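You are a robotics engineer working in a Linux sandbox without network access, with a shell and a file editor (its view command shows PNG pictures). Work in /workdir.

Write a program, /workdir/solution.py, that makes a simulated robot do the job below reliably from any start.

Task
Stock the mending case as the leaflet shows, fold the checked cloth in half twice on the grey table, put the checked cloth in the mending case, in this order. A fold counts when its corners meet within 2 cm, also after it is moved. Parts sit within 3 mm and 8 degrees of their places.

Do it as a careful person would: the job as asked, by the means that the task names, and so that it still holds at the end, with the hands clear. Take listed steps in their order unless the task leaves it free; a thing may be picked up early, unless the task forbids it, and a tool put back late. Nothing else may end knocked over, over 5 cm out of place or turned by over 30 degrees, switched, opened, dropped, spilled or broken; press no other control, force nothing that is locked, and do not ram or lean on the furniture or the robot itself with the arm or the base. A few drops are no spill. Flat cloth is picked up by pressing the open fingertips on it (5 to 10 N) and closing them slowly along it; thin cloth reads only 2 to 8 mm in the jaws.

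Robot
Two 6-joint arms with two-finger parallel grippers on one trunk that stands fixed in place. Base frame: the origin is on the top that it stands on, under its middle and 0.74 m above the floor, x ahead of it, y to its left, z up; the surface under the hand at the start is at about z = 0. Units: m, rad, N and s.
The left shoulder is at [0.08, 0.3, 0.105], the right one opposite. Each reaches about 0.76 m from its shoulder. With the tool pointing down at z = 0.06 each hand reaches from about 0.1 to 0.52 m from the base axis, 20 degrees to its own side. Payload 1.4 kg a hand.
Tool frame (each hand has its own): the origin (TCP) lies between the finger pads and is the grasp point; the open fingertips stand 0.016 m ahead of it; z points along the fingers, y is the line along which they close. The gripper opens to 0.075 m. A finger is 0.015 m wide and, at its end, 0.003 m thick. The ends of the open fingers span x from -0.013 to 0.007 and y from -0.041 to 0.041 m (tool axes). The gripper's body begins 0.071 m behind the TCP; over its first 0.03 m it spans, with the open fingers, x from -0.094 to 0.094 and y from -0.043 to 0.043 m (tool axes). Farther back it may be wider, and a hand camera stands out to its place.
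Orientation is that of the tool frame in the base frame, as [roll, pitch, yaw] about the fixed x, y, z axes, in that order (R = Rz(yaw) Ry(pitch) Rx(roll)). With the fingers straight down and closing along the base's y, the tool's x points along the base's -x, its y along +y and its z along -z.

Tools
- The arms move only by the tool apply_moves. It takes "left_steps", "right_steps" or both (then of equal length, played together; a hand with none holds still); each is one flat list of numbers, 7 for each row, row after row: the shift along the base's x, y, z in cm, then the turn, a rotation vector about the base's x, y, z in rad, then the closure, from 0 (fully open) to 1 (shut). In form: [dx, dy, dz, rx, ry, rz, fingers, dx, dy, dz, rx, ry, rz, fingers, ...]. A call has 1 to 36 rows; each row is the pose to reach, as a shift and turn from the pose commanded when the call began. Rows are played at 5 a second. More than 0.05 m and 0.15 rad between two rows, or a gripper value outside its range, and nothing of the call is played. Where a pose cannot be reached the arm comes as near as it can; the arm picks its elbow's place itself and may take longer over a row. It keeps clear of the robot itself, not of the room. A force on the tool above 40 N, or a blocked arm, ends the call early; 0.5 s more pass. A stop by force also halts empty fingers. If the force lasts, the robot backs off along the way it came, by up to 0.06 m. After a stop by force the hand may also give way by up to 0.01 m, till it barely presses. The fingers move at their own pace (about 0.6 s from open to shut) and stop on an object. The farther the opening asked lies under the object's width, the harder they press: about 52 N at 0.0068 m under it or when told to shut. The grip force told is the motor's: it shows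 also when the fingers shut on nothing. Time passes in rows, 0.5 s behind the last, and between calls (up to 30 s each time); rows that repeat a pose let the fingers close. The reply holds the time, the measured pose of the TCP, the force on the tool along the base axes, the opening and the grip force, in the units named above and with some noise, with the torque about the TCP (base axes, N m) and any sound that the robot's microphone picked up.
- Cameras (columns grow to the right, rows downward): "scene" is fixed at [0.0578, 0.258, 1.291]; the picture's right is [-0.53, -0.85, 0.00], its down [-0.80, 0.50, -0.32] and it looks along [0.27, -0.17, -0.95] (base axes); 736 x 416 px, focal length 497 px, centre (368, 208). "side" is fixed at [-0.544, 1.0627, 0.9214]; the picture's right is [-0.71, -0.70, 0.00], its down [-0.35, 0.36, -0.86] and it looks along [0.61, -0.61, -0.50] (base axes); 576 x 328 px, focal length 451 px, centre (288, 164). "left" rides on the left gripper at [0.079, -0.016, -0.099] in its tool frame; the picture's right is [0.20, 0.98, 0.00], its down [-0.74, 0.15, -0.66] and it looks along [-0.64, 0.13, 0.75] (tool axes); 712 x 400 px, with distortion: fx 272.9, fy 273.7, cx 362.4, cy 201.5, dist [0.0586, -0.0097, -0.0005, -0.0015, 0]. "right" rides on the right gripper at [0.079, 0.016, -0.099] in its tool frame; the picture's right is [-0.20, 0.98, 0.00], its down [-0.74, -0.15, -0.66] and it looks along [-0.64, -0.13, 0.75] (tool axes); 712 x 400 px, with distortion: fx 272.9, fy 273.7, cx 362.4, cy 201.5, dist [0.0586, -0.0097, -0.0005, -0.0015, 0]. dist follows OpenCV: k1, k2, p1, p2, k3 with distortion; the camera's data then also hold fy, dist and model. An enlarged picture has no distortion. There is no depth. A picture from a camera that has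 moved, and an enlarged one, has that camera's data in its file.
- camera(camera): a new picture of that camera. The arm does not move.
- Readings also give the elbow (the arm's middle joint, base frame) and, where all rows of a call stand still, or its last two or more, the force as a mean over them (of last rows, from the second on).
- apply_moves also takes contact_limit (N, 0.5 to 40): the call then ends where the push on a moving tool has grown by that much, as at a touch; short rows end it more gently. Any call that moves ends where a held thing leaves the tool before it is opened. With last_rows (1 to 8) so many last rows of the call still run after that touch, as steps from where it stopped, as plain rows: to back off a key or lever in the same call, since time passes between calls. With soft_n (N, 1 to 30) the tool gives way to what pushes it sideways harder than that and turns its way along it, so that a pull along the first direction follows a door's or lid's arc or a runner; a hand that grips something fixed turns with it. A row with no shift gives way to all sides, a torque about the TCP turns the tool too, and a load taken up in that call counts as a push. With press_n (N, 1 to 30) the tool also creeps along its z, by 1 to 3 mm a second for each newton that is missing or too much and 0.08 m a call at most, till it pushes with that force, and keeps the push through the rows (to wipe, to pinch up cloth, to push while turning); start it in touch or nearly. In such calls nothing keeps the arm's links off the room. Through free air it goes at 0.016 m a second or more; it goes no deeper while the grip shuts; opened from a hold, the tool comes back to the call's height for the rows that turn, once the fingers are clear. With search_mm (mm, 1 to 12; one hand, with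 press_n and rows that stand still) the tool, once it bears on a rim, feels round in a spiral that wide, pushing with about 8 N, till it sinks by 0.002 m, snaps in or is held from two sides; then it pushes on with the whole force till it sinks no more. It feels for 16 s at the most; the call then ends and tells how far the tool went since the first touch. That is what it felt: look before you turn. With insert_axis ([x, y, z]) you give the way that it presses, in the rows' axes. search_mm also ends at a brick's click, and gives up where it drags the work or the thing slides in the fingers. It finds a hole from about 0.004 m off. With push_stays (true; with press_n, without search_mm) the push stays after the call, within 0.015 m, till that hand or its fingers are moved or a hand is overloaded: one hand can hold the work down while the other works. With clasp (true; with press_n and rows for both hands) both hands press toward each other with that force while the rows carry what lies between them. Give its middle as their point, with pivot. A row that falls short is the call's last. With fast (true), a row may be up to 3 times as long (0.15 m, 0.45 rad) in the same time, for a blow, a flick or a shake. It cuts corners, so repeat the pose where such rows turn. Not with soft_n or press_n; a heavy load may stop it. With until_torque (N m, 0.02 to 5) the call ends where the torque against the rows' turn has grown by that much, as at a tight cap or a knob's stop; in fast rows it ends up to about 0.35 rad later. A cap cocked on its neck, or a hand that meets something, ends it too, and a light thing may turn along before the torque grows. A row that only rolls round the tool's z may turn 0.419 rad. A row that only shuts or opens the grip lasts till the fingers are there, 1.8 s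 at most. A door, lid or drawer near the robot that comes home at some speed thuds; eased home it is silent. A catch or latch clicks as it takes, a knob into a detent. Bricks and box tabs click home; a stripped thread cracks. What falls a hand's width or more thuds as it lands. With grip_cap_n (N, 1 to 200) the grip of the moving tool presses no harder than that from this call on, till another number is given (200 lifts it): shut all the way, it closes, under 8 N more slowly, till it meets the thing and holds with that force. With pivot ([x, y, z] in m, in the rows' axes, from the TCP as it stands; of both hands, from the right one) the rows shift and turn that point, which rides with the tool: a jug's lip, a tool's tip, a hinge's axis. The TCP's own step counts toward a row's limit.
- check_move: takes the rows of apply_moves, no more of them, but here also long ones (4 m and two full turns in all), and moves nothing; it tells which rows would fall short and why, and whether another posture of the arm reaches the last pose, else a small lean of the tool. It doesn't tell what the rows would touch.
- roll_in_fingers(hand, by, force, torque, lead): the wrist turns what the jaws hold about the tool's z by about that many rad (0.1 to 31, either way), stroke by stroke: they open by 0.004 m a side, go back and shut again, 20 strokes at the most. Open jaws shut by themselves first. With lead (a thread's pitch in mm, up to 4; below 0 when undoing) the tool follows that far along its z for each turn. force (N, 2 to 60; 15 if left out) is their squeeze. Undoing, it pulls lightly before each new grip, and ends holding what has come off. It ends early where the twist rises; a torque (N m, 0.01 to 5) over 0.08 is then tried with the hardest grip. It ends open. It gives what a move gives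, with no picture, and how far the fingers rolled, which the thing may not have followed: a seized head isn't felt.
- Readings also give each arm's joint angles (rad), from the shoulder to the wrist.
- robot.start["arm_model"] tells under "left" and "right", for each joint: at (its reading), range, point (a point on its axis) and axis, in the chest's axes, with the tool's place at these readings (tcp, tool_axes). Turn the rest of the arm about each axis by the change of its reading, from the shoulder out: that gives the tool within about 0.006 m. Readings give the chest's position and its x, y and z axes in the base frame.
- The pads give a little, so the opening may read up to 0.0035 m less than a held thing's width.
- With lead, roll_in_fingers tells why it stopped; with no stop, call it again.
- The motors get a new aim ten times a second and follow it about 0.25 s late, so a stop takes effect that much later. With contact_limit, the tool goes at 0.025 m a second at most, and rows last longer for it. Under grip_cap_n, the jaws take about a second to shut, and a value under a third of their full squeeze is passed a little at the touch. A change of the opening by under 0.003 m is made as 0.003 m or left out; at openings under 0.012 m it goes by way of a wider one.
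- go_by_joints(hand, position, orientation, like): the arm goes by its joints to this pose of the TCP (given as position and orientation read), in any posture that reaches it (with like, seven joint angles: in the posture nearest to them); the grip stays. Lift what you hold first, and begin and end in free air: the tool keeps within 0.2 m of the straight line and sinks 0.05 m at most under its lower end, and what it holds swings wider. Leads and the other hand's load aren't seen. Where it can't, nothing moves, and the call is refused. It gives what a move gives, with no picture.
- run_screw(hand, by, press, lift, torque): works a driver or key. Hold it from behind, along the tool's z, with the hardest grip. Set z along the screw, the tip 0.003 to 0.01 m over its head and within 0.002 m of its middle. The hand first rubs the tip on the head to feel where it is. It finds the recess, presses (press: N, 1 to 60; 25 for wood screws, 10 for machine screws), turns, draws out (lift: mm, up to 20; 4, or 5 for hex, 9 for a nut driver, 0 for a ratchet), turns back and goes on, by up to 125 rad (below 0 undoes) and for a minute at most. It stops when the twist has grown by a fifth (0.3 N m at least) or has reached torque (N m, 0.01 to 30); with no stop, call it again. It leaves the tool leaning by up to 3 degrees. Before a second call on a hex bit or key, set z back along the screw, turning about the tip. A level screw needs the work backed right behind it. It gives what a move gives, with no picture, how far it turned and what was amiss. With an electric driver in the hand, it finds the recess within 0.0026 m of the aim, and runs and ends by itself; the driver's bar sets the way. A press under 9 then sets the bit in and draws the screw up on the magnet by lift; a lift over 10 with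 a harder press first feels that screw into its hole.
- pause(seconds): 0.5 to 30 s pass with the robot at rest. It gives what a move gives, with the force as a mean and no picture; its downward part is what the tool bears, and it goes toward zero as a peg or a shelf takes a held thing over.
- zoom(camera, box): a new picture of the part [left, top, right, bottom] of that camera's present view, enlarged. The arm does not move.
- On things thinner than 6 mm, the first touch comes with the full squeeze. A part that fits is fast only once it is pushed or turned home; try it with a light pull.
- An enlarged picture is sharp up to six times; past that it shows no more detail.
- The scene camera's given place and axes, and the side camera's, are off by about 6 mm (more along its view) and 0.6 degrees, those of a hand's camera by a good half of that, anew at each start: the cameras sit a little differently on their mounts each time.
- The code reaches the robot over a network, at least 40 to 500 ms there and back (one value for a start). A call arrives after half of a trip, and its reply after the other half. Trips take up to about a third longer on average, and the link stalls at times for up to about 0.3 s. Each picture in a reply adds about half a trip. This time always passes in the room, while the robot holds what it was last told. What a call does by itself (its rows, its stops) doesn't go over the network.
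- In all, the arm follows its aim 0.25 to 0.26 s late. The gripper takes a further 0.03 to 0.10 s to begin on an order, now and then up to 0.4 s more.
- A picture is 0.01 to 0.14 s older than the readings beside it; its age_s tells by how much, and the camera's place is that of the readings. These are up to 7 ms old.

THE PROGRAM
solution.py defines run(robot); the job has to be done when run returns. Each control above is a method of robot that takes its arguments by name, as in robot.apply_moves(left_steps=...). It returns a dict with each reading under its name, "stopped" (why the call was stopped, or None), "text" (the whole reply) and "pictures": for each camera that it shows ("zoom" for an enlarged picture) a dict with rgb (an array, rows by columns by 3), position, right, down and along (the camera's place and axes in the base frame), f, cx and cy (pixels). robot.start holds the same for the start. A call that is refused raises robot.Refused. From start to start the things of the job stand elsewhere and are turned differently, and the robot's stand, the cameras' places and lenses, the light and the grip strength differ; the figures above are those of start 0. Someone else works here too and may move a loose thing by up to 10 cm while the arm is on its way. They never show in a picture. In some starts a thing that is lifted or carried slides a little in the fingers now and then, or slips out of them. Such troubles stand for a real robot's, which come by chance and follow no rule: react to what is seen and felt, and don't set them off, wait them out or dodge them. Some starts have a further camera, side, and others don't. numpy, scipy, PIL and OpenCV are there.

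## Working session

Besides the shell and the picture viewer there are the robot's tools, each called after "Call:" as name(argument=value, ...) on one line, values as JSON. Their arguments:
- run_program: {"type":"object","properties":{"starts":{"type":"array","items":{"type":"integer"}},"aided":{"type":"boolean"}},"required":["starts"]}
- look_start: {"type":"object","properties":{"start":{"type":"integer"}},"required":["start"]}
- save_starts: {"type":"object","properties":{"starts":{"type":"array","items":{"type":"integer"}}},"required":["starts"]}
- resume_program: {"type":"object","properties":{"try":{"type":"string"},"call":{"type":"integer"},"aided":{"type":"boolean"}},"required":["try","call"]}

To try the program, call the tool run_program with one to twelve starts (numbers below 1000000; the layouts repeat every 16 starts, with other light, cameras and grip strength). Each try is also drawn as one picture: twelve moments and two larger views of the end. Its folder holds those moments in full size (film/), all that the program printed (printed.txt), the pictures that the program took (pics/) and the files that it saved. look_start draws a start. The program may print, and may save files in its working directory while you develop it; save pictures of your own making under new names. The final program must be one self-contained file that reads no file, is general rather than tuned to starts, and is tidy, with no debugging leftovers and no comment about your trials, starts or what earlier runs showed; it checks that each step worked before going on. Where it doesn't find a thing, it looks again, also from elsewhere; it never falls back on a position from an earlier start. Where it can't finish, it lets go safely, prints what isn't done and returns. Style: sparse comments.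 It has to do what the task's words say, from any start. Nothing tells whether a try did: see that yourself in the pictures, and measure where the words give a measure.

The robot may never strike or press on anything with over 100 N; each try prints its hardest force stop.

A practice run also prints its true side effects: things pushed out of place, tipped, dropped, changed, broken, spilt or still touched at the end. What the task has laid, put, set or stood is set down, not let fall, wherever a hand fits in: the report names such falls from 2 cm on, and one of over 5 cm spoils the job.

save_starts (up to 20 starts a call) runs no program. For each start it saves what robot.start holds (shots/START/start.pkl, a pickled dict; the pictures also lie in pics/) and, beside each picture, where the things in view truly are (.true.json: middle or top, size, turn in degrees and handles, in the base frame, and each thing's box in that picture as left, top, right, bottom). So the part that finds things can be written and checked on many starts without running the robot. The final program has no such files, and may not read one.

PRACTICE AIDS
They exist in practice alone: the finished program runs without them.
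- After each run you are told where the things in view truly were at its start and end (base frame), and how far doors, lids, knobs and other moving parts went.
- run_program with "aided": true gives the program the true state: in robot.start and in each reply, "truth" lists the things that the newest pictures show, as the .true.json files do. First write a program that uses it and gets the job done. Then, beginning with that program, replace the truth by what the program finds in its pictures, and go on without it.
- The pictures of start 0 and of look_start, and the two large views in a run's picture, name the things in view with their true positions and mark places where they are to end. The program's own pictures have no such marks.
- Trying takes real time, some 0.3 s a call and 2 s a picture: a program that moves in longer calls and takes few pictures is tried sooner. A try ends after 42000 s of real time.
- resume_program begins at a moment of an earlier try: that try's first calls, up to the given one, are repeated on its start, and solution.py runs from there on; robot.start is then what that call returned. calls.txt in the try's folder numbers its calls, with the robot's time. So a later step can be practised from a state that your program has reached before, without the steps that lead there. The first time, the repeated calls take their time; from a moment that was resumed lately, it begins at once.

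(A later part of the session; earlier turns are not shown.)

```bash
cd /workdir && cat src/5_robot.py
```

```text
# --------------------------------------------------------------- the robot

PLAY = np.array([.003, .0015, .0015, .005, .005, .005])
STIFFNESS = np.array([80, 80, 80, 10, 10, 10])
QUIVER = np.array([.004, .012, -.011, .011, .005, 0])
BULK = np.array([[-.005, 0, -.012, .045], [-.04, 0, -.065, .065], [-.044, 0, -.13, .04],
                 [.03, 0, -.11, .025], [.088, 0, -.11, .035]])


def picture_frame(picture):
    axes = np.array([picture['right'], picture['down'], picture['along']]).T
    return pose(picture['position'], Rotation.from_matrix(axes).as_matrix())


def screened(points, eye, centres, radii):
    """Which points lie behind any of the balls."""
    along = unit(points - eye) @ (centres - eye).T
    aside = norm(centres - eye) ** 2 - along ** 2
    return ((aside < radii ** 2) & (along > 0) & (along < norm(points - eye)[:, None])).any(1)


class Camera:
    def __init__(self, rig, name):
        self.rig, self.name = rig, name
        picture = rig.call('camera', camera=name)['pictures'][name]
        self.frame, self.size = picture_frame(picture), np.array(picture['rgb'].shape[1::-1])
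        self.focal, self.centre = picture['f'], np.array([picture['cx'], picture['cy']])
        self.cast = tint(grey_of(picture['rgb'])) - TABLE_TINT

    def pixels(self, local):
        return self.centre + self.focal * local[..., :2] / np.maximum(local[..., 2:], .005)

    def take(self, frame, screens, points=None):
        """A view of the points, or of all that the camera sees, and the frame given with it."""
        middle = half = self.size / 2
        if points is not None:
            pixels = np.clip(self.pixels(apply(inverse(frame), points)), 0, self.size)
            half = half * max((np.ptp(pixels, axis=0) / self.size).max(), 1 / 6)
            middle = np.clip((pixels.min(0) + pixels.max(0)) / 2, half, self.size - half)
        box = np.r_[middle - half, middle + half].round().astype(int).tolist()
        picture = self.rig.call('zoom', camera=self.name, box=box)['pictures']['zoom']
        view = View(picture['rgb'], picture['f'], (picture['cx'], picture['cy']), frame, self.cast, screens)
        return view, picture_frame(picture)


class Arm:
    """One arm. Poses are true ones; only aim, the commanded pose, is in the motors' terms."""

    def __init__(self, rig, side):
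        self.rig, self.room, self.side, self.root = rig, rig.room, side, ROOTS[side]
        self.camera = Camera(rig, side)
        self.take_reading()
        self.aim = self.read_pose
        self.mount = self.given_mount = inverse(self.aim) @ self.camera.frame
        self.offsets = np.zeros(6)
        self.opening = OPEN
        self.held = None
        self.mirror = np.array([1, 1 if side == 'right' else -1, 1, 1])

    def read(self, key):
        return np.array(self.rig.reading[f'{self.side}_{key}'], float)

    def take_reading(self):
        self.read_pose = pose(self.read('position'), Rotation.from_euler('xyz', self.read('orientation')).as_matrix())

    def read_joints(self):
        return backward(ROOTS[self.side], self.read_pose)

    def true_joints(self, read_pose):
        joints = backward(ROOTS[self.side], read_pose) + self.offsets
        return joints + sag(joints)

    @property
    def joints(self):
        return self.true_joints(self.read_pose)

    @property
    def tool(self):
        return forward(self.root, self.joints)

    @property
    def goal(self):
        return forward(self.root, self.true_joints(self.aim))

    @property
    def gap(self):
        return float(self.read('finger_gap'))

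    @property
    def other(self):
        return self.rig.left if self is self.rig.right else self.rig.right

    def outward(self, point):
        return unit(flat(point - place(self.root)))

    def reaches(self, tools, margin=.015):
        return in_range(backward(self.root, tools) - self.offsets, margin)

    def aim_for(self, tools):
        joints = backward(self.root, np.array(tools))
        return forward(ROOTS[self.side], joints - sag(joints - sag(joints)) - self.offsets)

    def look(self, points=None):
        fingers = [[[x, side * (self.gap / 2 + y), z] for x, z in FINGER for y in (0, finger_thickness(z))]
                   for side in (1, -1)]
        body = grid([-.098, 0], [-.06, .06], [-.064, -.09])
        screens = [apply(inverse(self.mount), corners) for corners in (*fingers, body)]
        view, given = self.camera.take(self.tool @ self.mount, screens, points)
        self.read_pose = given @ inverse(self.given_mount)
        view.frame = self.tool @ self.mount
        keep(view, self.camera)  #D
        return view

    def bulk(self, joints):
        """Centres and radii of a few large balls that hold the whole arm."""
        sets = (*LINK_BALLS, BULK)
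        centres = [apply(frame, balls[:, :3]) for frame, balls in zip(links(self.root, joints), sets)]
        return np.concatenate(centres, -2), np.vstack(sets)[:, 3]

    def apart(self, joints, other_joints):
        (mine, radii), (theirs, _) = self.bulk(joints), self.other.bulk(other_joints)
        return (norm(mine[..., None, :] - theirs[..., None, :, :]) - radii - radii[:, None]).min((-1, -2))

    def clearance(self, tools, gap=None, held=None, without=None, alone=False):
        """The least room round the arm at each tool pose; -1 where it is out of reach."""
        joints = backward(self.root, np.array(tools))
        reached = in_range(joints - self.offsets)
        room = np.full(len(joints), -1.)
        if not reached.any():
            return room
        frames = links(self.root, joints[reached])
        hand = np.vstack([finger_balls(max(self.gap, self.opening) if gap is None else gap),
                          HAND_BALLS * self.mirror])
        if held is not None:
            hand = np.vstack([hand, held.balls()])
        sets = (*LINK_BALLS, hand)
        points = np.concatenate([apply(frame, balls[:, :3]) for frame, balls in zip(frames, sets)], 1)
        around = np.minimum(self.room.distance(points, without), points[..., 2] + .004) - np.vstack(sets)[:, 3]
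        near = [around.min(1), self_clearance(self.side, joints[reached], hand)]
        if not alone:
            near.append(self.apart(joints[reached], self.other.joints))
        room[reached] = np.min(near, 0)
        return room

    def sweep(self, stops):
        """Closely spaced tool poses on a way through the stops along which the joints turn evenly."""
        way = [stops[:1]]
        for start, end in zip(stops, stops[1:]):
            first, last = backward(self.root, np.array([start, end]))
            count = int((abs(last - first) * [.4, .4, .4, .3, .2, .13]).sum() / .012) + 2
            tools = forward(self.root, np.linspace(first, last, count))
            tools[:, 2, 3] = np.maximum(tools[:, 2, 3], np.linspace(start[2, 3], end[2, 3], count))
            way.append(tools[1:])
        return np.concatenate(way)

    def raised(self, tool, height):
        """A reachable pose above the tool, leaning out or drawn in where it has to be."""
        outward = self.outward(place(tool))
        choices = np.array([nudged(tool, np.r_[height * Z - pull * outward, lean * np.cross(outward, Z)])
                            for pull in (0, .02, .05, .1) for lean in (0, .15, .3, .5, .8)])
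        return next(iter(choices[self.reaches(choices, .03)]), tool)

    def ways(self, start, end):
        yield [start, end]
        for height in (.05, .07, .09, .11, .13, .16, .2):
            yield [start, *(self.raised(tool, max(height - tool[2, 3], 0)) for tool in (start, end)), end]
        ends = backward(self.root, np.array([start, end]))
        for spread in np.linspace(.1, .7, 120):
            first, last = forward(self.root, ends + self.rig.random.normal(0, spread, (2, 6)) * [1, 1, 1, 1, .3, 1])
            yield [start, self.raised(first, .04), self.raised(last, .04), end]

    def travel(self, end, margin=.014):
        """Go to a pose through free air."""
        start = self.tool
        at_ends = np.maximum(self.clearance([start, end], held=self.held), [-.06, -.01]) - .002
        for stops in self.ways(start, end):
            if (self.clearance(stops[1:], held=self.held) < min(0, *at_ends)).any():
                continue
            way = self.sweep(stops)
            gone = np.r_[0, np.cumsum(norm(np.diff(place(way), axis=0)))]
            needed = np.minimum(margin, np.minimum(at_ends[0] + .15 * gone, at_ends[1] + .15 * (gone[-1] - gone)))
            if (self.clearance(way, held=self.held) >= needed)[gone > .004].all() and self.allows(paced(way)):
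                return self.follow(paced(way))
        raise Trouble(f'the {self.side} arm has no free way')

    def allows(self, tools, opening=None):
        """Whether the robot's own check passes these rows."""
        tools = np.array(tools)[np.unique(np.linspace(0, len(tools) - 1, 30).astype(int))]
        steps = self.steps(self.aim_for(tools), np.full(len(tools), self.opening if opening is None else opening))
        text = self.rig.call('check_move', **steps)['text']
        dev('check', text[:200], level=1 if 'fall short' in text else 3)  #D
        return 'fall short' not in text

    def steps(self, aims, openings):
        turns = rotvec(aims @ inverse(self.aim))
        for last, turn in zip(turns, turns[1:]):
            if norm(turn - last) > PI:
                turn -= 2 * PI * unit(turn)
        rows = np.c_[100 * (place(aims) - place(self.aim)), turns, np.clip(1 - openings / OPEN, 0, 1)]
        return {f'{self.side}_steps': rows.ravel().tolist()}

    def follow(self, tools, openings=None, **options):
        return self.rig.play({self: (tools, openings)}, **options)

    def glide(self, end, step=.015, **options):
        return self.follow(line(self.goal, end, step) + [end], **options)

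    def withdraw(self, distance=.055):
        """Draw the hand back along its fingers, or lift it where that is out of reach."""
        end = backed(self.goal, distance)
        self.glide(end if self.reaches(end, 0) else self.raised(self.goal, distance), .01)

    def quiver(self, tools, strengths):
        """Follow the poses with a small shake of all joints, which cancels their friction."""
        shake = np.outer(strengths * (-1) ** np.arange(len(tools)), QUIVER)
        self.follow([*forward(self.root, backward(self.root, np.array(tools)) + shake), tools[-1], tools[-1]])

    def settle(self, end, step=.015):
        way = line(self.goal, end, step)
        self.quiver(way + [end] * 8, np.r_[np.zeros(len(way)), np.linspace(1.9, .5, 8)])

    def pressing(self, tool, force):
        """The pose to command so that the soft joints press the fingertips down with this force."""
        joints = backward(self.root, tool)
        levers = (tip(forward(self.root, joints + 1e-4 * np.eye(6))) - tip(tool))[:, 2] / 1e-4
        return forward(self.root, joints - force * levers / STIFFNESS)

    def leaning(self, tools):
        """The poses, smoothly leant outward about the fingertips where they are out of reach."""
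        leans, rows = np.arange(0, 1.2, .03), np.arange(len(tools))
        axes = np.cross(self.outward(tip(np.array(tools))), Z)
        needed = np.array([leans[self.reaches(swung(tool, np.outer(leans, axis)), .04).argmax()]
                           for tool, axis in zip(tools, axes)])
        needed = (needed - .05 * abs(rows[:, None] - rows)).max(1)
        return [swung(tool, lean * axis) for tool, lean, axis in zip(tools, needed, axes)]

    def set_opening(self, opening, rows=2, **options):
        start = min(self.gap, OPEN) if self.opening < self.gap - .002 else self.opening
        openings = np.r_[np.linspace(start, opening, rows + 1)[1:], opening, opening]
        return self.follow([self.goal] * len(openings), openings, **options)

    def retake_aim(self):
        """Command the present pose anew: pressing and stops leave the commanded one uncertain."""
        self.aim = self.read_pose
        with suppress(Trouble):
            self.rig.call('go_by_joints', hand=self.side, position=self.read('position').tolist(),
                          orientation=self.read('orientation').tolist(), like=self.read('joint angles').tolist())

    def viewpoints(self, target, distances, count=400, margin=.02):
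        """Free tool poses from which the camera has the target in front of the fingers."""
        draw = self.rig.random.uniform
        yaw = heading(self.outward(target)) + draw(-1.9, 1.9, count) * draw(.2, 1, count)
        tilts = rot(draw(-.4, .4, (count, 3)) * [1, 1, 0])
        matrices = tilts @ hand_down(yaw, draw(-.35, .35, count))
        sight = place(self.mount) + np.outer(draw(*distances, count), self.mount[:3, :3] @ unit(Z - .33 * Y))
        tools = pose(target - (matrices @ sight[..., None])[..., 0], matrices)
        return tools[self.clearance(tools, held=self.held) > margin]

    def sees(self, tools, points):
        """Which points the camera has in view, beside the fingers, at each tool pose."""
        shares = self.camera.pixels(apply(inverse(tools @ self.mount), points)) / self.camera.size
        across, down = abs(shares[..., 0] - .5), shares[..., 1]
        return (across < .45) & (down > .06) & (down < .38 + across)

    def effort(self, tools):
        return abs(backward(self.root, tools) - self.joints) @ [1, 1, .7, .5, .5, .3]

    def go_to_any(self, tools):
        for tool in tools[:8]:
            with suppress(Trouble):
                return self.travel(tool)
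        raise Trouble(f'the {self.side} arm cannot get there')

    def stand_aside(self, points):
        """Leave the scene camera's sight of the points, and the room above them."""
        joints = np.array([[swing, *posture, 0, 0] for swing in span(1.8, .15) for posture in
                           ((-.5, .15, -.6), (-.9, .35, -.45), (-.3, -.3, -.7), (.1, .1, -.9))])
        tools = np.concatenate([[self.tool], forward(self.root, joints)])
        tools = tools[self.clearance(tools, held=self.held) > .03]
        eyes = place(self.rig.scene.frame), points.mean(0) + 9 * Z
        hidden = [sum(screened(points, eye, centres, radii + spare).mean() for eye, spare in zip(eyes, (.015, .08)))
                  for centres, radii in map(self.bulk, backward(self.root, tools))]
        tools = tools[np.argsort(np.array(hidden) + .002 * self.effort(tools))]
        if len(tools) and self.effort(tools[0]) > .01:
            self.go_to_any(tools)

    def calibrate(self, sightings):
        """Fit joint offsets, camera mount and root to pairs of joint readings and camera frames."""
        readings, cameras = map(np.array, zip(*sightings))
        doubt = np.r_[[.04] * 6, [.004] * 3, [.006] * 3, .02, .02, .005, .012, .012, 1e-4]

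        def model(unknown):
            return unknown[:6], nudged(self.given_mount, unknown[6:12]), nudged(ROOTS[self.side], unknown[12:])

        def misses(shares):
            offsets, mount, root = model(shares * doubt)
            miss = backward(root, cameras @ inverse(mount)) - readings - offsets - sag(readings + offsets)
            miss = np.nan_to_num(miss / PLAY, nan=50)
            return np.r_[(miss / (1 + (norm(miss)[:, None] / 6) ** 2) ** .4).ravel(), shares]
        fit = least_squares(misses, np.zeros(18))
        self.offsets, self.mount, self.root = model(fit.x * doubt)
        dev('calibrated', self.side, fit.x * doubt * 1000, 'rms', np.sqrt((fit.fun[:-18].reshape(-1, 6) ** 2).mean(0)) * PLAY * 1000, level=1 if len(sightings) > 8 else 2)  #D


def paced(way, step=.035, turn=.12):
    """Rows along closely spaced poses, slow at both ends."""
    strides = np.maximum(norm(np.diff(place(way), axis=0)) / step, norm(rotvec(way[1:] @ inverse(way[:-1]))) / turn)
    gone = np.r_[0, np.cumsum(strides + 1e-9)]
    count = int(gone[-1]) + 4
    speeds = np.minimum(np.minimum(np.arange(count) + 1, count - np.arange(count)), 4)
    marks = np.interp(np.cumsum(speeds) / speeds.sum() * gone[-1], gone, np.arange(len(way)))
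    places = np.array([np.interp(marks, np.arange(len(way)), axis) for axis in place(way).T]).T
    turns = Slerp(np.arange(len(way)), Rotation.from_matrix(way[:, :3, :3]))(marks)
    return [*pose(places, turns.as_matrix()), way[-1]]


class Rig:
    """The robot with its arms and cameras."""

    def __init__(self, robot):
        self.robot, self.reading, self.room = robot, robot.start, Room()
        self.random = np.random.default_rng(0)
        self.scene = Camera(self, 'scene')
        self.left, self.right = self.arms = Arm(self, 'left'), Arm(self, 'right')

    def call(self, control, **arguments):
        try:
            reply = getattr(self.robot, control)(**arguments)
        except self.robot.Refused as refusal:
            dev('REFUSED', control, str(refusal))  #D
            raise Trouble(f'the robot refused {control}: {refusal}') from None
        if 'right_position' in reply:
            self.reading = reply
            for arm in self.arms:
                arm.take_reading()
        note_call(self, control, arguments, reply)  #D
        return reply

    def play(self, plans, **options):
        """Play poses and openings, given for each arm that moves. Returns whether a touch ended them."""
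        rows = {}
        for arm, (tools, openings) in plans.items():
            if np.isnan(backward(arm.root, np.array(tools))).any():
                raise Trouble(f'the {arm.side} arm is too short')
            rows[arm] = arm.aim_for(tools), np.broadcast_to(arm.opening if openings is None else openings, len(tools))
        count = len(tools)
        for some in np.array_split(np.arange(count), -(-count // 24)):
            steps = {}
            for arm, (aims, openings) in rows.items():
                steps.update(arm.steps(aims[some], openings[some]))
            reply = self.call('apply_moves', **steps, **options)
            short = 'out of reach' in reply['text']
            for arm, (aims, openings) in rows.items():
                arm.aim, arm.opening = aims[some[-1]], openings[some[-1]]
                if reply['stopped'] or short and norm(place(arm.aim) - place(arm.read_pose)) > .015:
                    arm.aim = arm.read_pose
                    if 'contact_limit' not in options:
                        raise Stopped(reply['stopped'] or f'the {arm.side} arm fell short')
            if reply['stopped']:
                return True
        return False

    def carry(self, ways, step=.012):
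        """Move the hands in step through their lists of poses."""
        rows = {arm: [arm.goal] for arm in ways}
        for stops in zip(*ways.values()):
            count = max(len(line(rows[arm][-1], stop, step, .07)) for arm, stop in zip(ways, stops))
            for arm, stop in zip(ways, stops):
                rows[arm] += line(rows[arm][-1], stop, 1, PI, count)
        self.play({arm: (arm.leaning(tools[1:] + tools[-1:]), None) for arm, tools in rows.items()})

    def look(self, points=None):
        """A view from the scene camera with the arms masked out."""
        screens = [ring(centre, radius, 10)[0] for arm in self.arms for centres, radii in [arm.bulk(arm.joints)]
                   for centre, radius in zip(apply(inverse(self.scene.frame), centres), radii)]
        view, _ = self.scene.take(self.scene.frame, screens, points)
        keep(view, self.scene)  #D
        return view


def varied(arm, tools, seen):
    """The tool poses, first those whose posture differs most from the postures seen."""
    joints = backward(arm.root, tools)
    novelty = np.min([norm((joints - old) * [1.5, 1.5, 1, 1, 1.5, .45]) for old in seen], 0)
    return tools[np.argsort(.12 * arm.effort(tools) - novelty)]


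def calibrate_on_case(arm, centre):
    """Calibrate an arm on views of the case, taken from all over the area round centre."""
    case, draw = arm.room.case, arm.rig.random.uniform
    board = apply(case, grid([0, .06], [-.1, 0, .1], [BOARD]))
    sightings, postures = [], []
    arm.set_opening(.015)
    for _ in range(22):
        places = centre + draw([-.15, -.18, .125 if len(sightings) < 3 else .105], [.15, .18, .19], (2500, 3))
        yaws = heading(board.mean(0) + .1 * arm.outward(centre) - places) + draw(-2, 2, 2500)
        tools = pose(places, rot(draw(-.4, .4, (2500, 3)) * [1, 1, 0]) @ hand_down(yaws, draw(-.3, .7, 2500)))
        tools = tools[arm.sees(tools, board).all(1)]
        tools = tools[arm.clearance(tools) > .035]
        arm.go_to_any(varied(arm, tools, postures) if postures else tools[np.argsort(arm.effort(tools))])
        postures.append(arm.joints)
        view = arm.look(apply(case, rectangle(-.05, .3, .14, 0)) if len(sightings) > 2 else None)
        camera = fit_case(view, spot_case(view, case) if len(sightings) < 5 else case, .008)
        if camera is not None:
            sightings.append((arm.read_joints(), case @ camera))
            arm.calibrate(sightings)
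        if len(sightings) == 11:
            break
    if len(sightings) < 5:
        raise Trouble(f'the {arm.side} hand does not see the case well enough')


def learn_room(rig):
    """Find table, leaflet and case, and calibrate the scene camera and both arms on the case."""
    room = rig.room

    def find_furniture(view):
        (room.table, _), (leaflet, merit) = find_table(view), find_leaflet(view)
        room.leaflet = leaflet if merit > .35 else None
        dev('table', place(room.table), 'leaflet', place(leaflet), merit)  #D

    find_furniture(rig.look())
    for sideways in (-.25, 0, -.45, .25):
        area = grid(np.linspace(.18, .55, 8), sideways + span(.24, .04), [0])
        for arm in rig.arms:
            arm.stand_aside(area)
        overview = rig.look()
        room.case = find_case(overview)
        if room.case is not None:
            break
    else:
        raise Trouble('the mending case was not found')
    from_scene = fit_case(rig.look(apply(room.case, rectangle(-.05, .32, .14, 0))), room.case, .006)
    if from_scene is not None:
        seen = rig.scene.frame @ inverse(from_scene)
        room.case = pose(place(room.case), rot(heading(seen[:3, 0]) * Z))
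        overview.frame = rig.scene.frame = room.case @ from_scene
    find_furniture(overview)
    calibrate_on_case(rig.left, apply(room.case, [.06, .34, 0]))
    rig.left.stand_aside(grid(np.linspace(.1, .55, 8), np.linspace(-.4, .35, 12), [0]))
    calibrate_on_case(rig.right, apply(room.case, [.07, -.05, 0]))
```

```bash
cd /workdir && python3 t31.py 2>&1 | paste -sd' ' | sed 's/layout/\n/g' | cut -c1-600
```

```text
 0 PLAN 0.8126 l [[0.24, 0.38], [0.38, 0.37]] r [[0.22, 0.11], [0.36, 0.1]]    leans [[0.0, 0.0], [-0.1, -0.3]] drag 0.16 PLAN 0.28 l [[0.3, 0.09], [0.31, 0.25]]    leans [[0.0, 0.0]] drag 0.14    stow [(array([0.3 , 0.12, 0.  ]), np.float64(-0.3))] 
 6 PLAN 1.0513 l [[0.24, 0.37], [0.38, 0.38]] r [[0.25, 0.1], [0.39, 0.1]]    leans [[0.0, 0.0], [0.0, -0.4]] drag 0.16 PLAN 0.44 l [[0.32, 0.08], [0.32, 0.26]]    leans [[0.0, 0.0]] drag 0.12    stow [(array([0.32, 0.14, 0.  ]), np.float64(-0.4))] 
 15 PLAN 52.7173 l [[0.17, 0.26], [0.36, 0.29]] r [[0.2, 0.05], [0.4, 0.08]] Traceback (most recent call last):   File "/workdir/t31.py", line 22, in <module>     with suppress(Done): s()                          ~^^   File "/workdir/src/7_cloth.py", line 232, in first_fold     self.fold(1, choices, lambda crease: 30 * abs(apply(crease, .085 * X)[0] - STRIP_PLACE))     ~~~~~~~~~^^^^^^^^^^^^^^^^^^^^^^^^^^^^^^^^^^^^^^^^^^^^^^^^^^^^^^^^^^^^^^^^^^^^^^^^^^^^^^^   File "/workdir/src/7_cloth.py", line 197, in fold     raise Trouble('the cloth is out of reach') devlib.Trouble: the cloth is out of reac
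```

```bash
cd /workdir && python3 bx.py x/c4.py && cat devlib.py && cat cl.py lg sv.py lp.py
```

```text
1921 lines
import glob,pickle,json,sys,time
from mont import mont
def dev(*a,level=1,**k):
    if level<=VERB: print(*[np.round(x,4) if isinstance(x,(np.ndarray,float,np.floating)) else x for x in a])
VERB=1
for f in sorted(glob.glob('/workdir/src/[0-9]*.py')): exec(compile(open(f).read(),f,'exec'))
np.set_printoptions(precision=4,suppress=True,linewidth=200)
def picframe(p): return pose(p['position'],Rotation.from_matrix(np.array([p['right'],p['down'],p['along']]).T).as_matrix())
def shot(i,name='scene'):
    p=pickle.load(open(f'/workdir/shots/{i}/start.pkl','rb'))['pictures'][name]; rgb=p['rgb']
    if 'dist' in p:
        K=np.array([[p['f'],0,p['cx']-.5],[0,p['fy'],p['cy']-.5],[0,0,1]]); K2=K.copy(); K2[1,1]=p['f']; rgb=cv2.undistort(rgb,K,p['dist'],None,K2)
    return View(rgb,p['f'],(p['cx'],p['cy']),picframe(p),tint(grey_of(rgb))-TABLE_TINT)
def truth(i):
    T={}
    for j in range(i%16,36,16):
      for f in glob.glob(f'/workdir/shots/{j}/pics/*.true.json'):
        for t in json.load(open(f))['things']: T[(t['name'],tuple(t.get('centre',t.get('top'))))]=t
    return list(T.values())
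def bgr(v): return np.ascontiguousarray(v.rgb[...,::-1].astype(np.uint8))
def dots(im,uv,col=(0,255,0),r=0):
    for u,v in uv.reshape(-1,2):
        if 0<=u<im.shape[1]-1 and 0<=v<im.shape[0]-1: cv2.circle(im,(int(round(u)),int(round(v))),r,col,-1)
    return im
def truecase(i):
    tr=[t for t in truth(i) if t['name']=='mending case' and 'top' in t][0]['top']; return pose([tr[0]-.18,tr[1],0])
def trueparts(i):
    T=[t for t in json.load(open(f'/workdir/v/parts.json'))[str(i%16)].items()]
    return {k:np.array(v+[0.]) for k,v in T}
def fingers_in_camera(gap,mount=CAMERA):
    return [apply(inverse(mount),[[x,s*(gap/2+t),z] for x,z in FINGER for t in (0,finger_thickness(z))]) for s in (1,-1)]
def picview(f,cast=None,gap=.075):
    p=json.load(open(f[:-4]+'.json')); rgb=cv2.imread(f)[...,::-1]
    if 'dist' in p:
        K=np.array([[p['f'],0,p['cx']-.5],[0,p['fy'],p['cy']-.5],[0,0,1]]); K2=K.copy(); K2[1,1]=p['f']; rgb=cv2.undistort(rgb,K,np.array(p['dist']),None,K2)
    return View(rgb,p['f'],(p['cx'],p['cy']),picframe(p),tint(grey_of(rgb))-TABLE_TINT if cast is None else cast,fingers_in_camera(gap) if gap is not None else ())

def runviews(run):
    """views of a run: list of dicts with .view loaded lazily"""
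    d=glob.glob(f'/workdir/runs/{run}')[0]; out=[]
    with open(d+'/views.pkl','rb') as f:
        while True:
            try: out.append(pickle.load(f))
            except EOFError: break
    fs=sorted(glob.glob(d+'/pics/*_zoom.png'),key=lambda f:int(f.split('/')[-1].split('_')[0]))
    if len(fs)!=len(out): print('pictures',len(fs),'views',len(out))
    for m,f in zip(out[::-1],fs[::-1]): m['file']=f
    return out
def load(m): return View(cv2.imread(m['file'])[...,::-1],m['focal'],m['centre'],m['frame'],m['cast'],m['screens'])
def state(f):
    import io
    class U(pickle.Unpickler):
        def persistent_load(self, name): return globals()[name]
    return U(open('/workdir/runs/'+f,'rb')).load()
"""cl.py RUN [tags]: cloth log"""
import glob,sys,re
for d in sorted(glob.glob(f'/workdir/runs/{sys.argv[1]}*'),key=lambda d:int(re.findall(r'\d+',d)[-1])):
    print('==',d.split('start')[-1]); t=open(d+'/log.txt').read()
    for l in t.splitlines():
        w=l.split()
        if len(w)>3 and w[2]=='CLOTH' and re.match(sys.argv[2] if sys.argv[2:] else '.',w[3]): print(w[0],w[3],re.sub(r', ',',',l[l.index('[['):l.index(']]')+2]),*w[-2:])
        elif len(w)>2 and w[2] in('GAP','NOTE'): print(*w[2:])
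    if 'CRASH' in t: print(t.strip().splitlines()[-1])
#!/bin/bash
# lg RUN [pattern] : level-1 log lines
grep -v "^[0-9]* [0-9]*s     " /workdir/runs/$1/log.txt | tr -s ' ' | sed 's/\[ /[/g' | grep -E "${2:-.}" | cut -c1-${W:-200}
"""sv.py RUN cols width callnumbers... : montage of views by call number"""
from devlib import *
V=runviews(sys.argv[1]); ims=[]
for a in sys.argv[4:]:
    lo,hi=(list(map(int,a.split('-')))*2)[:2]
    for m in V:
        if lo<=m['n']<=hi:
            im=cv2.imread(m['file']); cv2.putText(im,f"{m['n']} {m['who'][-1]}",(3,18),0,.6,(0,255,255),2); ims.append(im)
mont(ims,'v/a.png',int(sys.argv[2]),int(sys.argv[3]))
"""lp.py RUN cols width lo hi [camera] : montage of pictures by file number"""
import glob,sys,json,cv2
from mont import mont
ims=[]
for d in sys.argv[1].split(','):
  for f in sorted(glob.glob(f'/workdir/runs/{d}/pics/*_zoom.png'),key=lambda f:(f.split('/')[-3],int(f.split('/')[-1].split('_')[0]))):
    ims.append(f)
by={}
for f in ims: by.setdefault(f.split('/')[-3],[]).append(f)
out=[]
for k,fs in sorted(by.items(),key=lambda kv:int(kv[0].split('start')[1])):
    for a in sys.argv[4:]:
        sel=eval(f'fs[{a}]'); 
        for f in ([sel] if isinstance(sel,str) else sel):
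            im=cv2.imread(f); cv2.putText(im,k.split('start')[1]+f':{fs.index(f)-len(fs)}',(3,24),0,.8,(0,255,255),2); out.append(im)
mont(out,'v/a.png',int(sys.argv[2]),int(sys.argv[3]))
```

Call:
run_program(starts=[13,29,45,61,77,93], aided=true)

```text
start 13: the program ran to its end; ended at 166 s after 79 calls; force stops 0; side effects: none; picture: runs/025_start13/film.png
truly, at the start (base frame, m): cotton spool middle [0.056, -0.473, 0.017], turned -27.0 degrees; cotton spool middle [0.288, -0.62, 0.017], turned 107.0 degrees; cotton spool middle [0.468, -0.498, 0.017], turned 150.0 degrees; cotton spool middle [0.14, -0.47, 0.017], turned 128.0 degrees; cotton spool middle [0.198, -0.545, 0.017], turned -156.0 degrees; pin pot middle [0.396, -0.567, 0.013], turned 113.0 degrees; thimble middle [0.585, -0.343, 0.011], turned 150.0 degrees; needle tube middle [0.487, -0.581, 0.031], turned -117.0 degrees; tape measure middle [0.256, -0.475, 0.008], turned 70.0 degrees; checked cloth middle [0.334, 0.066, 0.001], its own corners [[0.168, 0.244, 0.002], [0.159, -0.089, 0.001], [0.491, -0.105, 0.001], [0.5, 0.229, 0.001]], 100% lying open; grey table top [0.298, -0.07, 0.0], turned -90.0 degrees; mending case top [0.391, -0.292, 0.005], turned -90.0 degrees; mending kit leaflet middle [0.613, 0.055, 0.143], turned -87.0 degrees
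truly, at the end (base frame, m): cotton spool middle [0.056, -0.473, 0.017], turned -27.0 degrees; cotton spool middle [0.288, -0.62, 0.017], turned 107.0 degrees; cotton spool middle [0.468, -0.498, 0.017], turned 150.0 degrees; cotton spool middle [0.14, -0.47, 0.017], turned 128.0 degrees; cotton spool middle [0.198, -0.545, 0.017], turned -156.0 degrees; pin pot middle [0.396, -0.567, 0.013], turned 113.0 degrees; thimble middle [0.585, -0.343, 0.011], turned 150.0 degrees; needle tube middle [0.487, -0.581, 0.031], turned -117.0 degrees; tape measure middle [0.256, -0.475, 0.008], turned 70.0 degrees; checked cloth middle [0.386, -0.286, 0.011], its own corners [[0.31, -0.194, 0.006], [0.308, -0.214, 0.017], [0.314, -0.202, 0.009], [0.325, -0.197, 0.015]], 26% lying open; grey table top [0.298, -0.07, 0.0], turned -90.0 degrees; mending case top [0.391, -0.292, 0.005], turned -90.0 degrees

start 29: the program ran to its end; ended at 154 s after 76 calls; force stops 0; side effects: none; picture: runs/025_start29/film.png
truly, at the start (base frame, m): cotton spool middle [0.056, -0.473, 0.017], turned -27.0 degrees; cotton spool middle [0.288, -0.62, 0.017], turned 107.0 degrees; cotton spool middle [0.468, -0.498, 0.017], turned 150.0 degrees; cotton spool middle [0.14, -0.47, 0.017], turned 128.0 degrees; cotton spool middle [0.198, -0.545, 0.017], turned -156.0 degrees; pin pot middle [0.396, -0.567, 0.013], turned 113.0 degrees; thimble middle [0.585, -0.343, 0.011], turned 150.0 degrees; needle tube middle [0.487, -0.581, 0.031], turned -117.0 degrees; tape measure middle [0.256, -0.475, 0.008], turned 70.0 degrees; checked cloth middle [0.334, 0.066, 0.001], its own corners [[0.168, 0.244, 0.002], [0.159, -0.089, 0.001], [0.491, -0.105, 0.001], [0.5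, 0.229, 0.001]], 100% lying open; grey table top [0.298, -0.07, 0.0], turned -90.0 degrees; mending case top [0.391, -0.292, 0.005], turned -90.0 degrees; mending kit leaflet middle [0.613, 0.055, 0.143], turned -87.0 degrees
truly, at the end (base frame, m): cotton spool middle [0.056, -0.473, 0.017], turned -27.0 degrees; cotton spool middle [0.288, -0.62, 0.017], turned 107.0 degrees; cotton spool middle [0.468, -0.498, 0.017], turned 150.0 degrees; cotton spool middle [0.14, -0.47, 0.017], turned 128.0 degrees; cotton spool middle [0.198, -0.545, 0.017], turned -156.0 degrees; pin pot middle [0.396, -0.567, 0.013], turned 113.0 degrees; thimble middle [0.585, -0.343, 0.011], turned 150.0 degrees; needle tube middle [0.487, -0.581, 0.031], turned -117.0 degrees; tape measure middle [0.256, -0.475, 0.008], turned 70.0 degrees; checked cloth middle [0.367, -0.282, 0.01], its own corners [[0.287, -0.197, 0.006], [0.29, -0.218, 0.018], [0.286, -0.203, 0.007], [0.296, -0.195, 0.014]], 27% lying open; grey table top [0.298, -0.07, 0.0], turned -90.0 degrees; mending case top [0.391, -0.292, 0.005], turned -90.0 degrees

start 45: the program ran to its end; ended at 163 s after 80 calls; force stops 0; side effects: none; picture: runs/025_start45/film.png
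truly, at the start (base frame, m): cotton spool middle [0.056, -0.473, 0.017], turned -27.0 degrees; cotton spool middle [0.288, -0.62, 0.017], turned 107.0 degrees; cotton spool middle [0.468, -0.498, 0.017], turned 150.0 degrees; cotton spool middle [0.14, -0.47, 0.017], turned 128.0 degrees; cotton spool middle [0.198, -0.545, 0.017], turned -156.0 degrees; pin pot middle [0.396, -0.567, 0.013], turned 113.0 degrees; thimble middle [0.585, -0.343, 0.011], turned 150.0 degrees; needle tube middle [0.487, -0.581, 0.031], turned -117.0 degrees; tape measure middle [0.256, -0.475, 0.008], turned 70.0 degrees; checked cloth middle [0.334, 0.066, 0.001], its own corners [[0.168, 0.244, 0.002], [0.159, -0.089, 0.001], [0.491, -0.105, 0.001], [0.5, 0.229, 0.001]], 100% lying open; grey table top [0.298, -0.07, 0.0], turned -90.0 degrees; mending case top [0.391, -0.292, 0.005], turned -90.0 degrees; mending kit leaflet middle [0.613, 0.055, 0.143], turned -87.0 degrees
truly, at the end (base frame, m): cotton spool middle [0.056, -0.473, 0.017], turned -27.0 degrees; cotton spool middle [0.288, -0.62, 0.017], turned 107.0 degrees; cotton spool middle [0.468, -0.498, 0.017], turned 150.0 degrees; cotton spool middle [0.14, -0.47, 0.017], turned 128.0 degrees; cotton spool middle [0.198, -0.545, 0.017], turned -156.0 degrees; pin pot middle [0.396, -0.567, 0.013], turned 113.0 degrees; thimble middle [0.585, -0.343, 0.011], turned 150.0 degrees; needle tube middle [0.487, -0.581, 0.031], turned -117.0 degrees; tape measure middle [0.256, -0.475, 0.008], turned 70.0 degrees; checked cloth middle [0.382, -0.285, 0.01], its own corners [[0.468, -0.2, 0.014], [0.441, -0.199, 0.009], [0.438, -0.216, 0.025], [0.454, -0.199, 0.006]], 27% lying open; grey table top [0.298, -0.07, 0.0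], turned -90.0 degrees; mending case top [0.391, -0.292, 0.005], turned -90.0 degrees

start 61: the program ran to its end; ended at 160 s after 77 calls; force stops 0; side effects: none; picture: runs/025_start61/film.png
truly, at the start (base frame, m): cotton spool middle [0.056, -0.473, 0.017], turned -27.0 degrees; cotton spool middle [0.288, -0.62, 0.017], turned 107.0 degrees; cotton spool middle [0.468, -0.498, 0.017], turned 150.0 degrees; cotton spool middle [0.14, -0.47, 0.017], turned 128.0 degrees; cotton spool middle [0.198, -0.545, 0.017], turned -156.0 degrees; pin pot middle [0.396, -0.567, 0.013], turned 113.0 degrees; thimble middle [0.585, -0.343, 0.011], turned 150.0 degrees; needle tube middle [0.487, -0.581, 0.031], turned -117.0 degrees; tape measure middle [0.256, -0.475, 0.008], turned 70.0 degrees; checked cloth middle [0.334, 0.066, 0.001], its own corners [[0.168, 0.244, 0.002], [0.159, -0.089, 0.001], [0.491, -0.105, 0.001], [0.5, 0.229, 0.001]], 100% lying open; grey table top [0.298, -0.07, 0.0], turned -90.0 degrees; mending case top [0.391, -0.292, 0.005], turned -90.0 degrees; mending kit leaflet middle [0.613, 0.055, 0.143], turned -87.0 degrees
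truly, at the end (base frame, m): cotton spool middle [0.056, -0.473, 0.017], turned -27.0 degrees; cotton spool middle [0.288, -0.62, 0.017], turned 107.0 degrees; cotton spool middle [0.468, -0.498, 0.017], turned 150.0 degrees; cotton spool middle [0.14, -0.47, 0.017], turned 128.0 degrees; cotton spool middle [0.198, -0.545, 0.017], turned -156.0 degrees; pin pot middle [0.396, -0.567, 0.013], turned 113.0 degrees; thimble middle [0.585, -0.343, 0.011], turned 150.0 degrees; needle tube middle [0.487, -0.581, 0.031], turned -117.0 degrees; tape measure middle [0.256, -0.475, 0.008], turned 70.0 degrees; checked cloth middle [0.387, -0.282, 0.01], its own corners [[0.472, -0.189, 0.006], [0.447, -0.194, 0.01], [0.435, -0.207, 0.016], [0.459, -0.189, 0.006]], 27% lying open; grey table top [0.298, -0.07, 0.0], turned -90.0 degrees; mending case top [0.391, -0.292, 0.005], turned -90.0 degrees

start 77: the program ran to its end; ended at 104 s after 53 calls; force stops 0; side effects: pressing cloth is still touched; picture: runs/025_start77/film.png
truly, at the start (base frame, m): cotton spool middle [0.056, -0.473, 0.017], turned -27.0 degrees; cotton spool middle [0.288, -0.62, 0.017], turned 107.0 degrees; cotton spool middle [0.468, -0.498, 0.017], turned 150.0 degrees; cotton spool middle [0.14, -0.47, 0.017], turned 128.0 degrees; cotton spool middle [0.198, -0.545, 0.017], turned -156.0 degrees; pin pot middle [0.396, -0.567, 0.013], turned 113.0 degrees; thimble middle [0.585, -0.343, 0.011], turned 150.0 degrees; needle tube middle [0.487, -0.581, 0.031], turned -117.0 degrees; tape measure middle [0.256, -0.475, 0.008], turned 70.0 degrees; checked cloth middle [0.334, 0.066, 0.001], its own corners [[0.168, 0.244, 0.002], [0.159, -0.089, 0.001],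 [0.491, -0.105, 0.001], [0.5, 0.229, 0.001]], 100% lying open; grey table top [0.298, -0.07, 0.0], turned -90.0 degrees; mending case top [0.391, -0.292, 0.005], turned -90.0 degrees; mending kit leaflet middle [0.613, 0.055, 0.143], turned -87.0 degrees
truly, at the end (base frame, m): cotton spool middle [0.056, -0.473, 0.017], turned -27.0 degrees; cotton spool middle [0.288, -0.62, 0.017], turned 107.0 degrees; cotton spool middle [0.468, -0.498, 0.017], turned 150.0 degrees; cotton spool middle [0.198, -0.545, 0.017], turned -156.0 degrees; pin pot middle [0.396, -0.567, 0.013], turned 113.0 degrees; thimble middle [0.585, -0.343, 0.011], turned 150.0 degrees; needle tube middle [0.487, -0.581, 0.031], turned -117.0 degrees; tape measure middle [0.256, -0.475, 0.008], turned 70.0 degrees; checked cloth middle [0.302, 0.06, 0.004], its own corners [[0.232, 0.232, 0.002], [0.229, -0.096, 0.001], [0.227, -0.094, 0.018], [0.25, 0.225, 0.016]], 48% lying open; grey table top [0.298, -0.07, 0.0], turned -90.0 degrees; mending case top [0.391, -0.292, 0.005], turned -90.0 degrees; mending case middle [0.348, -0.292, 0.017], turned -90.0 degrees; mending kit leaflet middle [0.613, 0.055, 0.143], turned -87.0 degrees

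start 93: the program ran to its end; ended at 155 s after 80 calls; force stops 0; side effects: none; picture: runs/025_start93/film.png
truly, at the start (base frame, m): cotton spool middle [0.056, -0.473, 0.017], turned -27.0 degrees; cotton spool middle [0.288, -0.62, 0.017], turned 107.0 degrees; cotton spool middle [0.468, -0.498, 0.017], turned 150.0 degrees; cotton spool middle [0.14, -0.47, 0.017], turned 128.0 degrees; cotton spool middle [0.198, -0.545, 0.017], turned -156.0 degrees; pin pot middle [0.396, -0.567, 0.013], turned 113.0 degrees; thimble middle [0.585, -0.343, 0.011], turned 150.0 degrees; needle tube middle [0.487, -0.581, 0.031], turned -117.0 degrees; tape measure middle [0.256, -0.475, 0.008], turned 70.0 degrees; checked cloth middle [0.334, 0.066, 0.001], its own corners [[0.168, 0.244, 0.002], [0.159, -0.089, 0.001], [0.491, -0.105, 0.001], [0.5, 0.229, 0.001]], 100% lying open; grey table top [0.298, -0.07, 0.0], turned -90.0 degrees; mending case top [0.391, -0.292, 0.005], turned -90.0 degrees; mending kit leaflet middle [0.613, 0.055, 0.143], turned -87.0 degrees
truly, at the end (base frame, m): cotton spool middle [0.288, -0.62, 0.017], turned 107.0 degrees; cotton spool middle [0.468, -0.498, 0.017], turned 150.0 degrees; cotton spool middle [0.14, -0.47, 0.017], turned 128.0 degrees; cotton spool middle [0.198, -0.545, 0.017], turned -156.0 degrees; pin pot middle [0.396, -0.567, 0.013], turned 113.0 degrees; thimble middle [0.585, -0.343, 0.011], turned 150.0 degrees; needle tube middle [0.487, -0.581, 0.031], turned -117.0 degrees; tape measure middle [0.256, -0.475, 0.008], turned 70.0 degrees; checked cloth middle [0.39, -0.278, 0.01], its own corners [[0.317, -0.188, 0.007], [0.312, -0.207, 0.02], [0.314, -0.195, 0.007],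 [0.326, -0.19, 0.014]], 26% lying open; grey table top [0.298, -0.07, 0.0], turned -90.0 degrees; mending case top [0.391, -0.292, 0.005], turned -90.0 degrees
```

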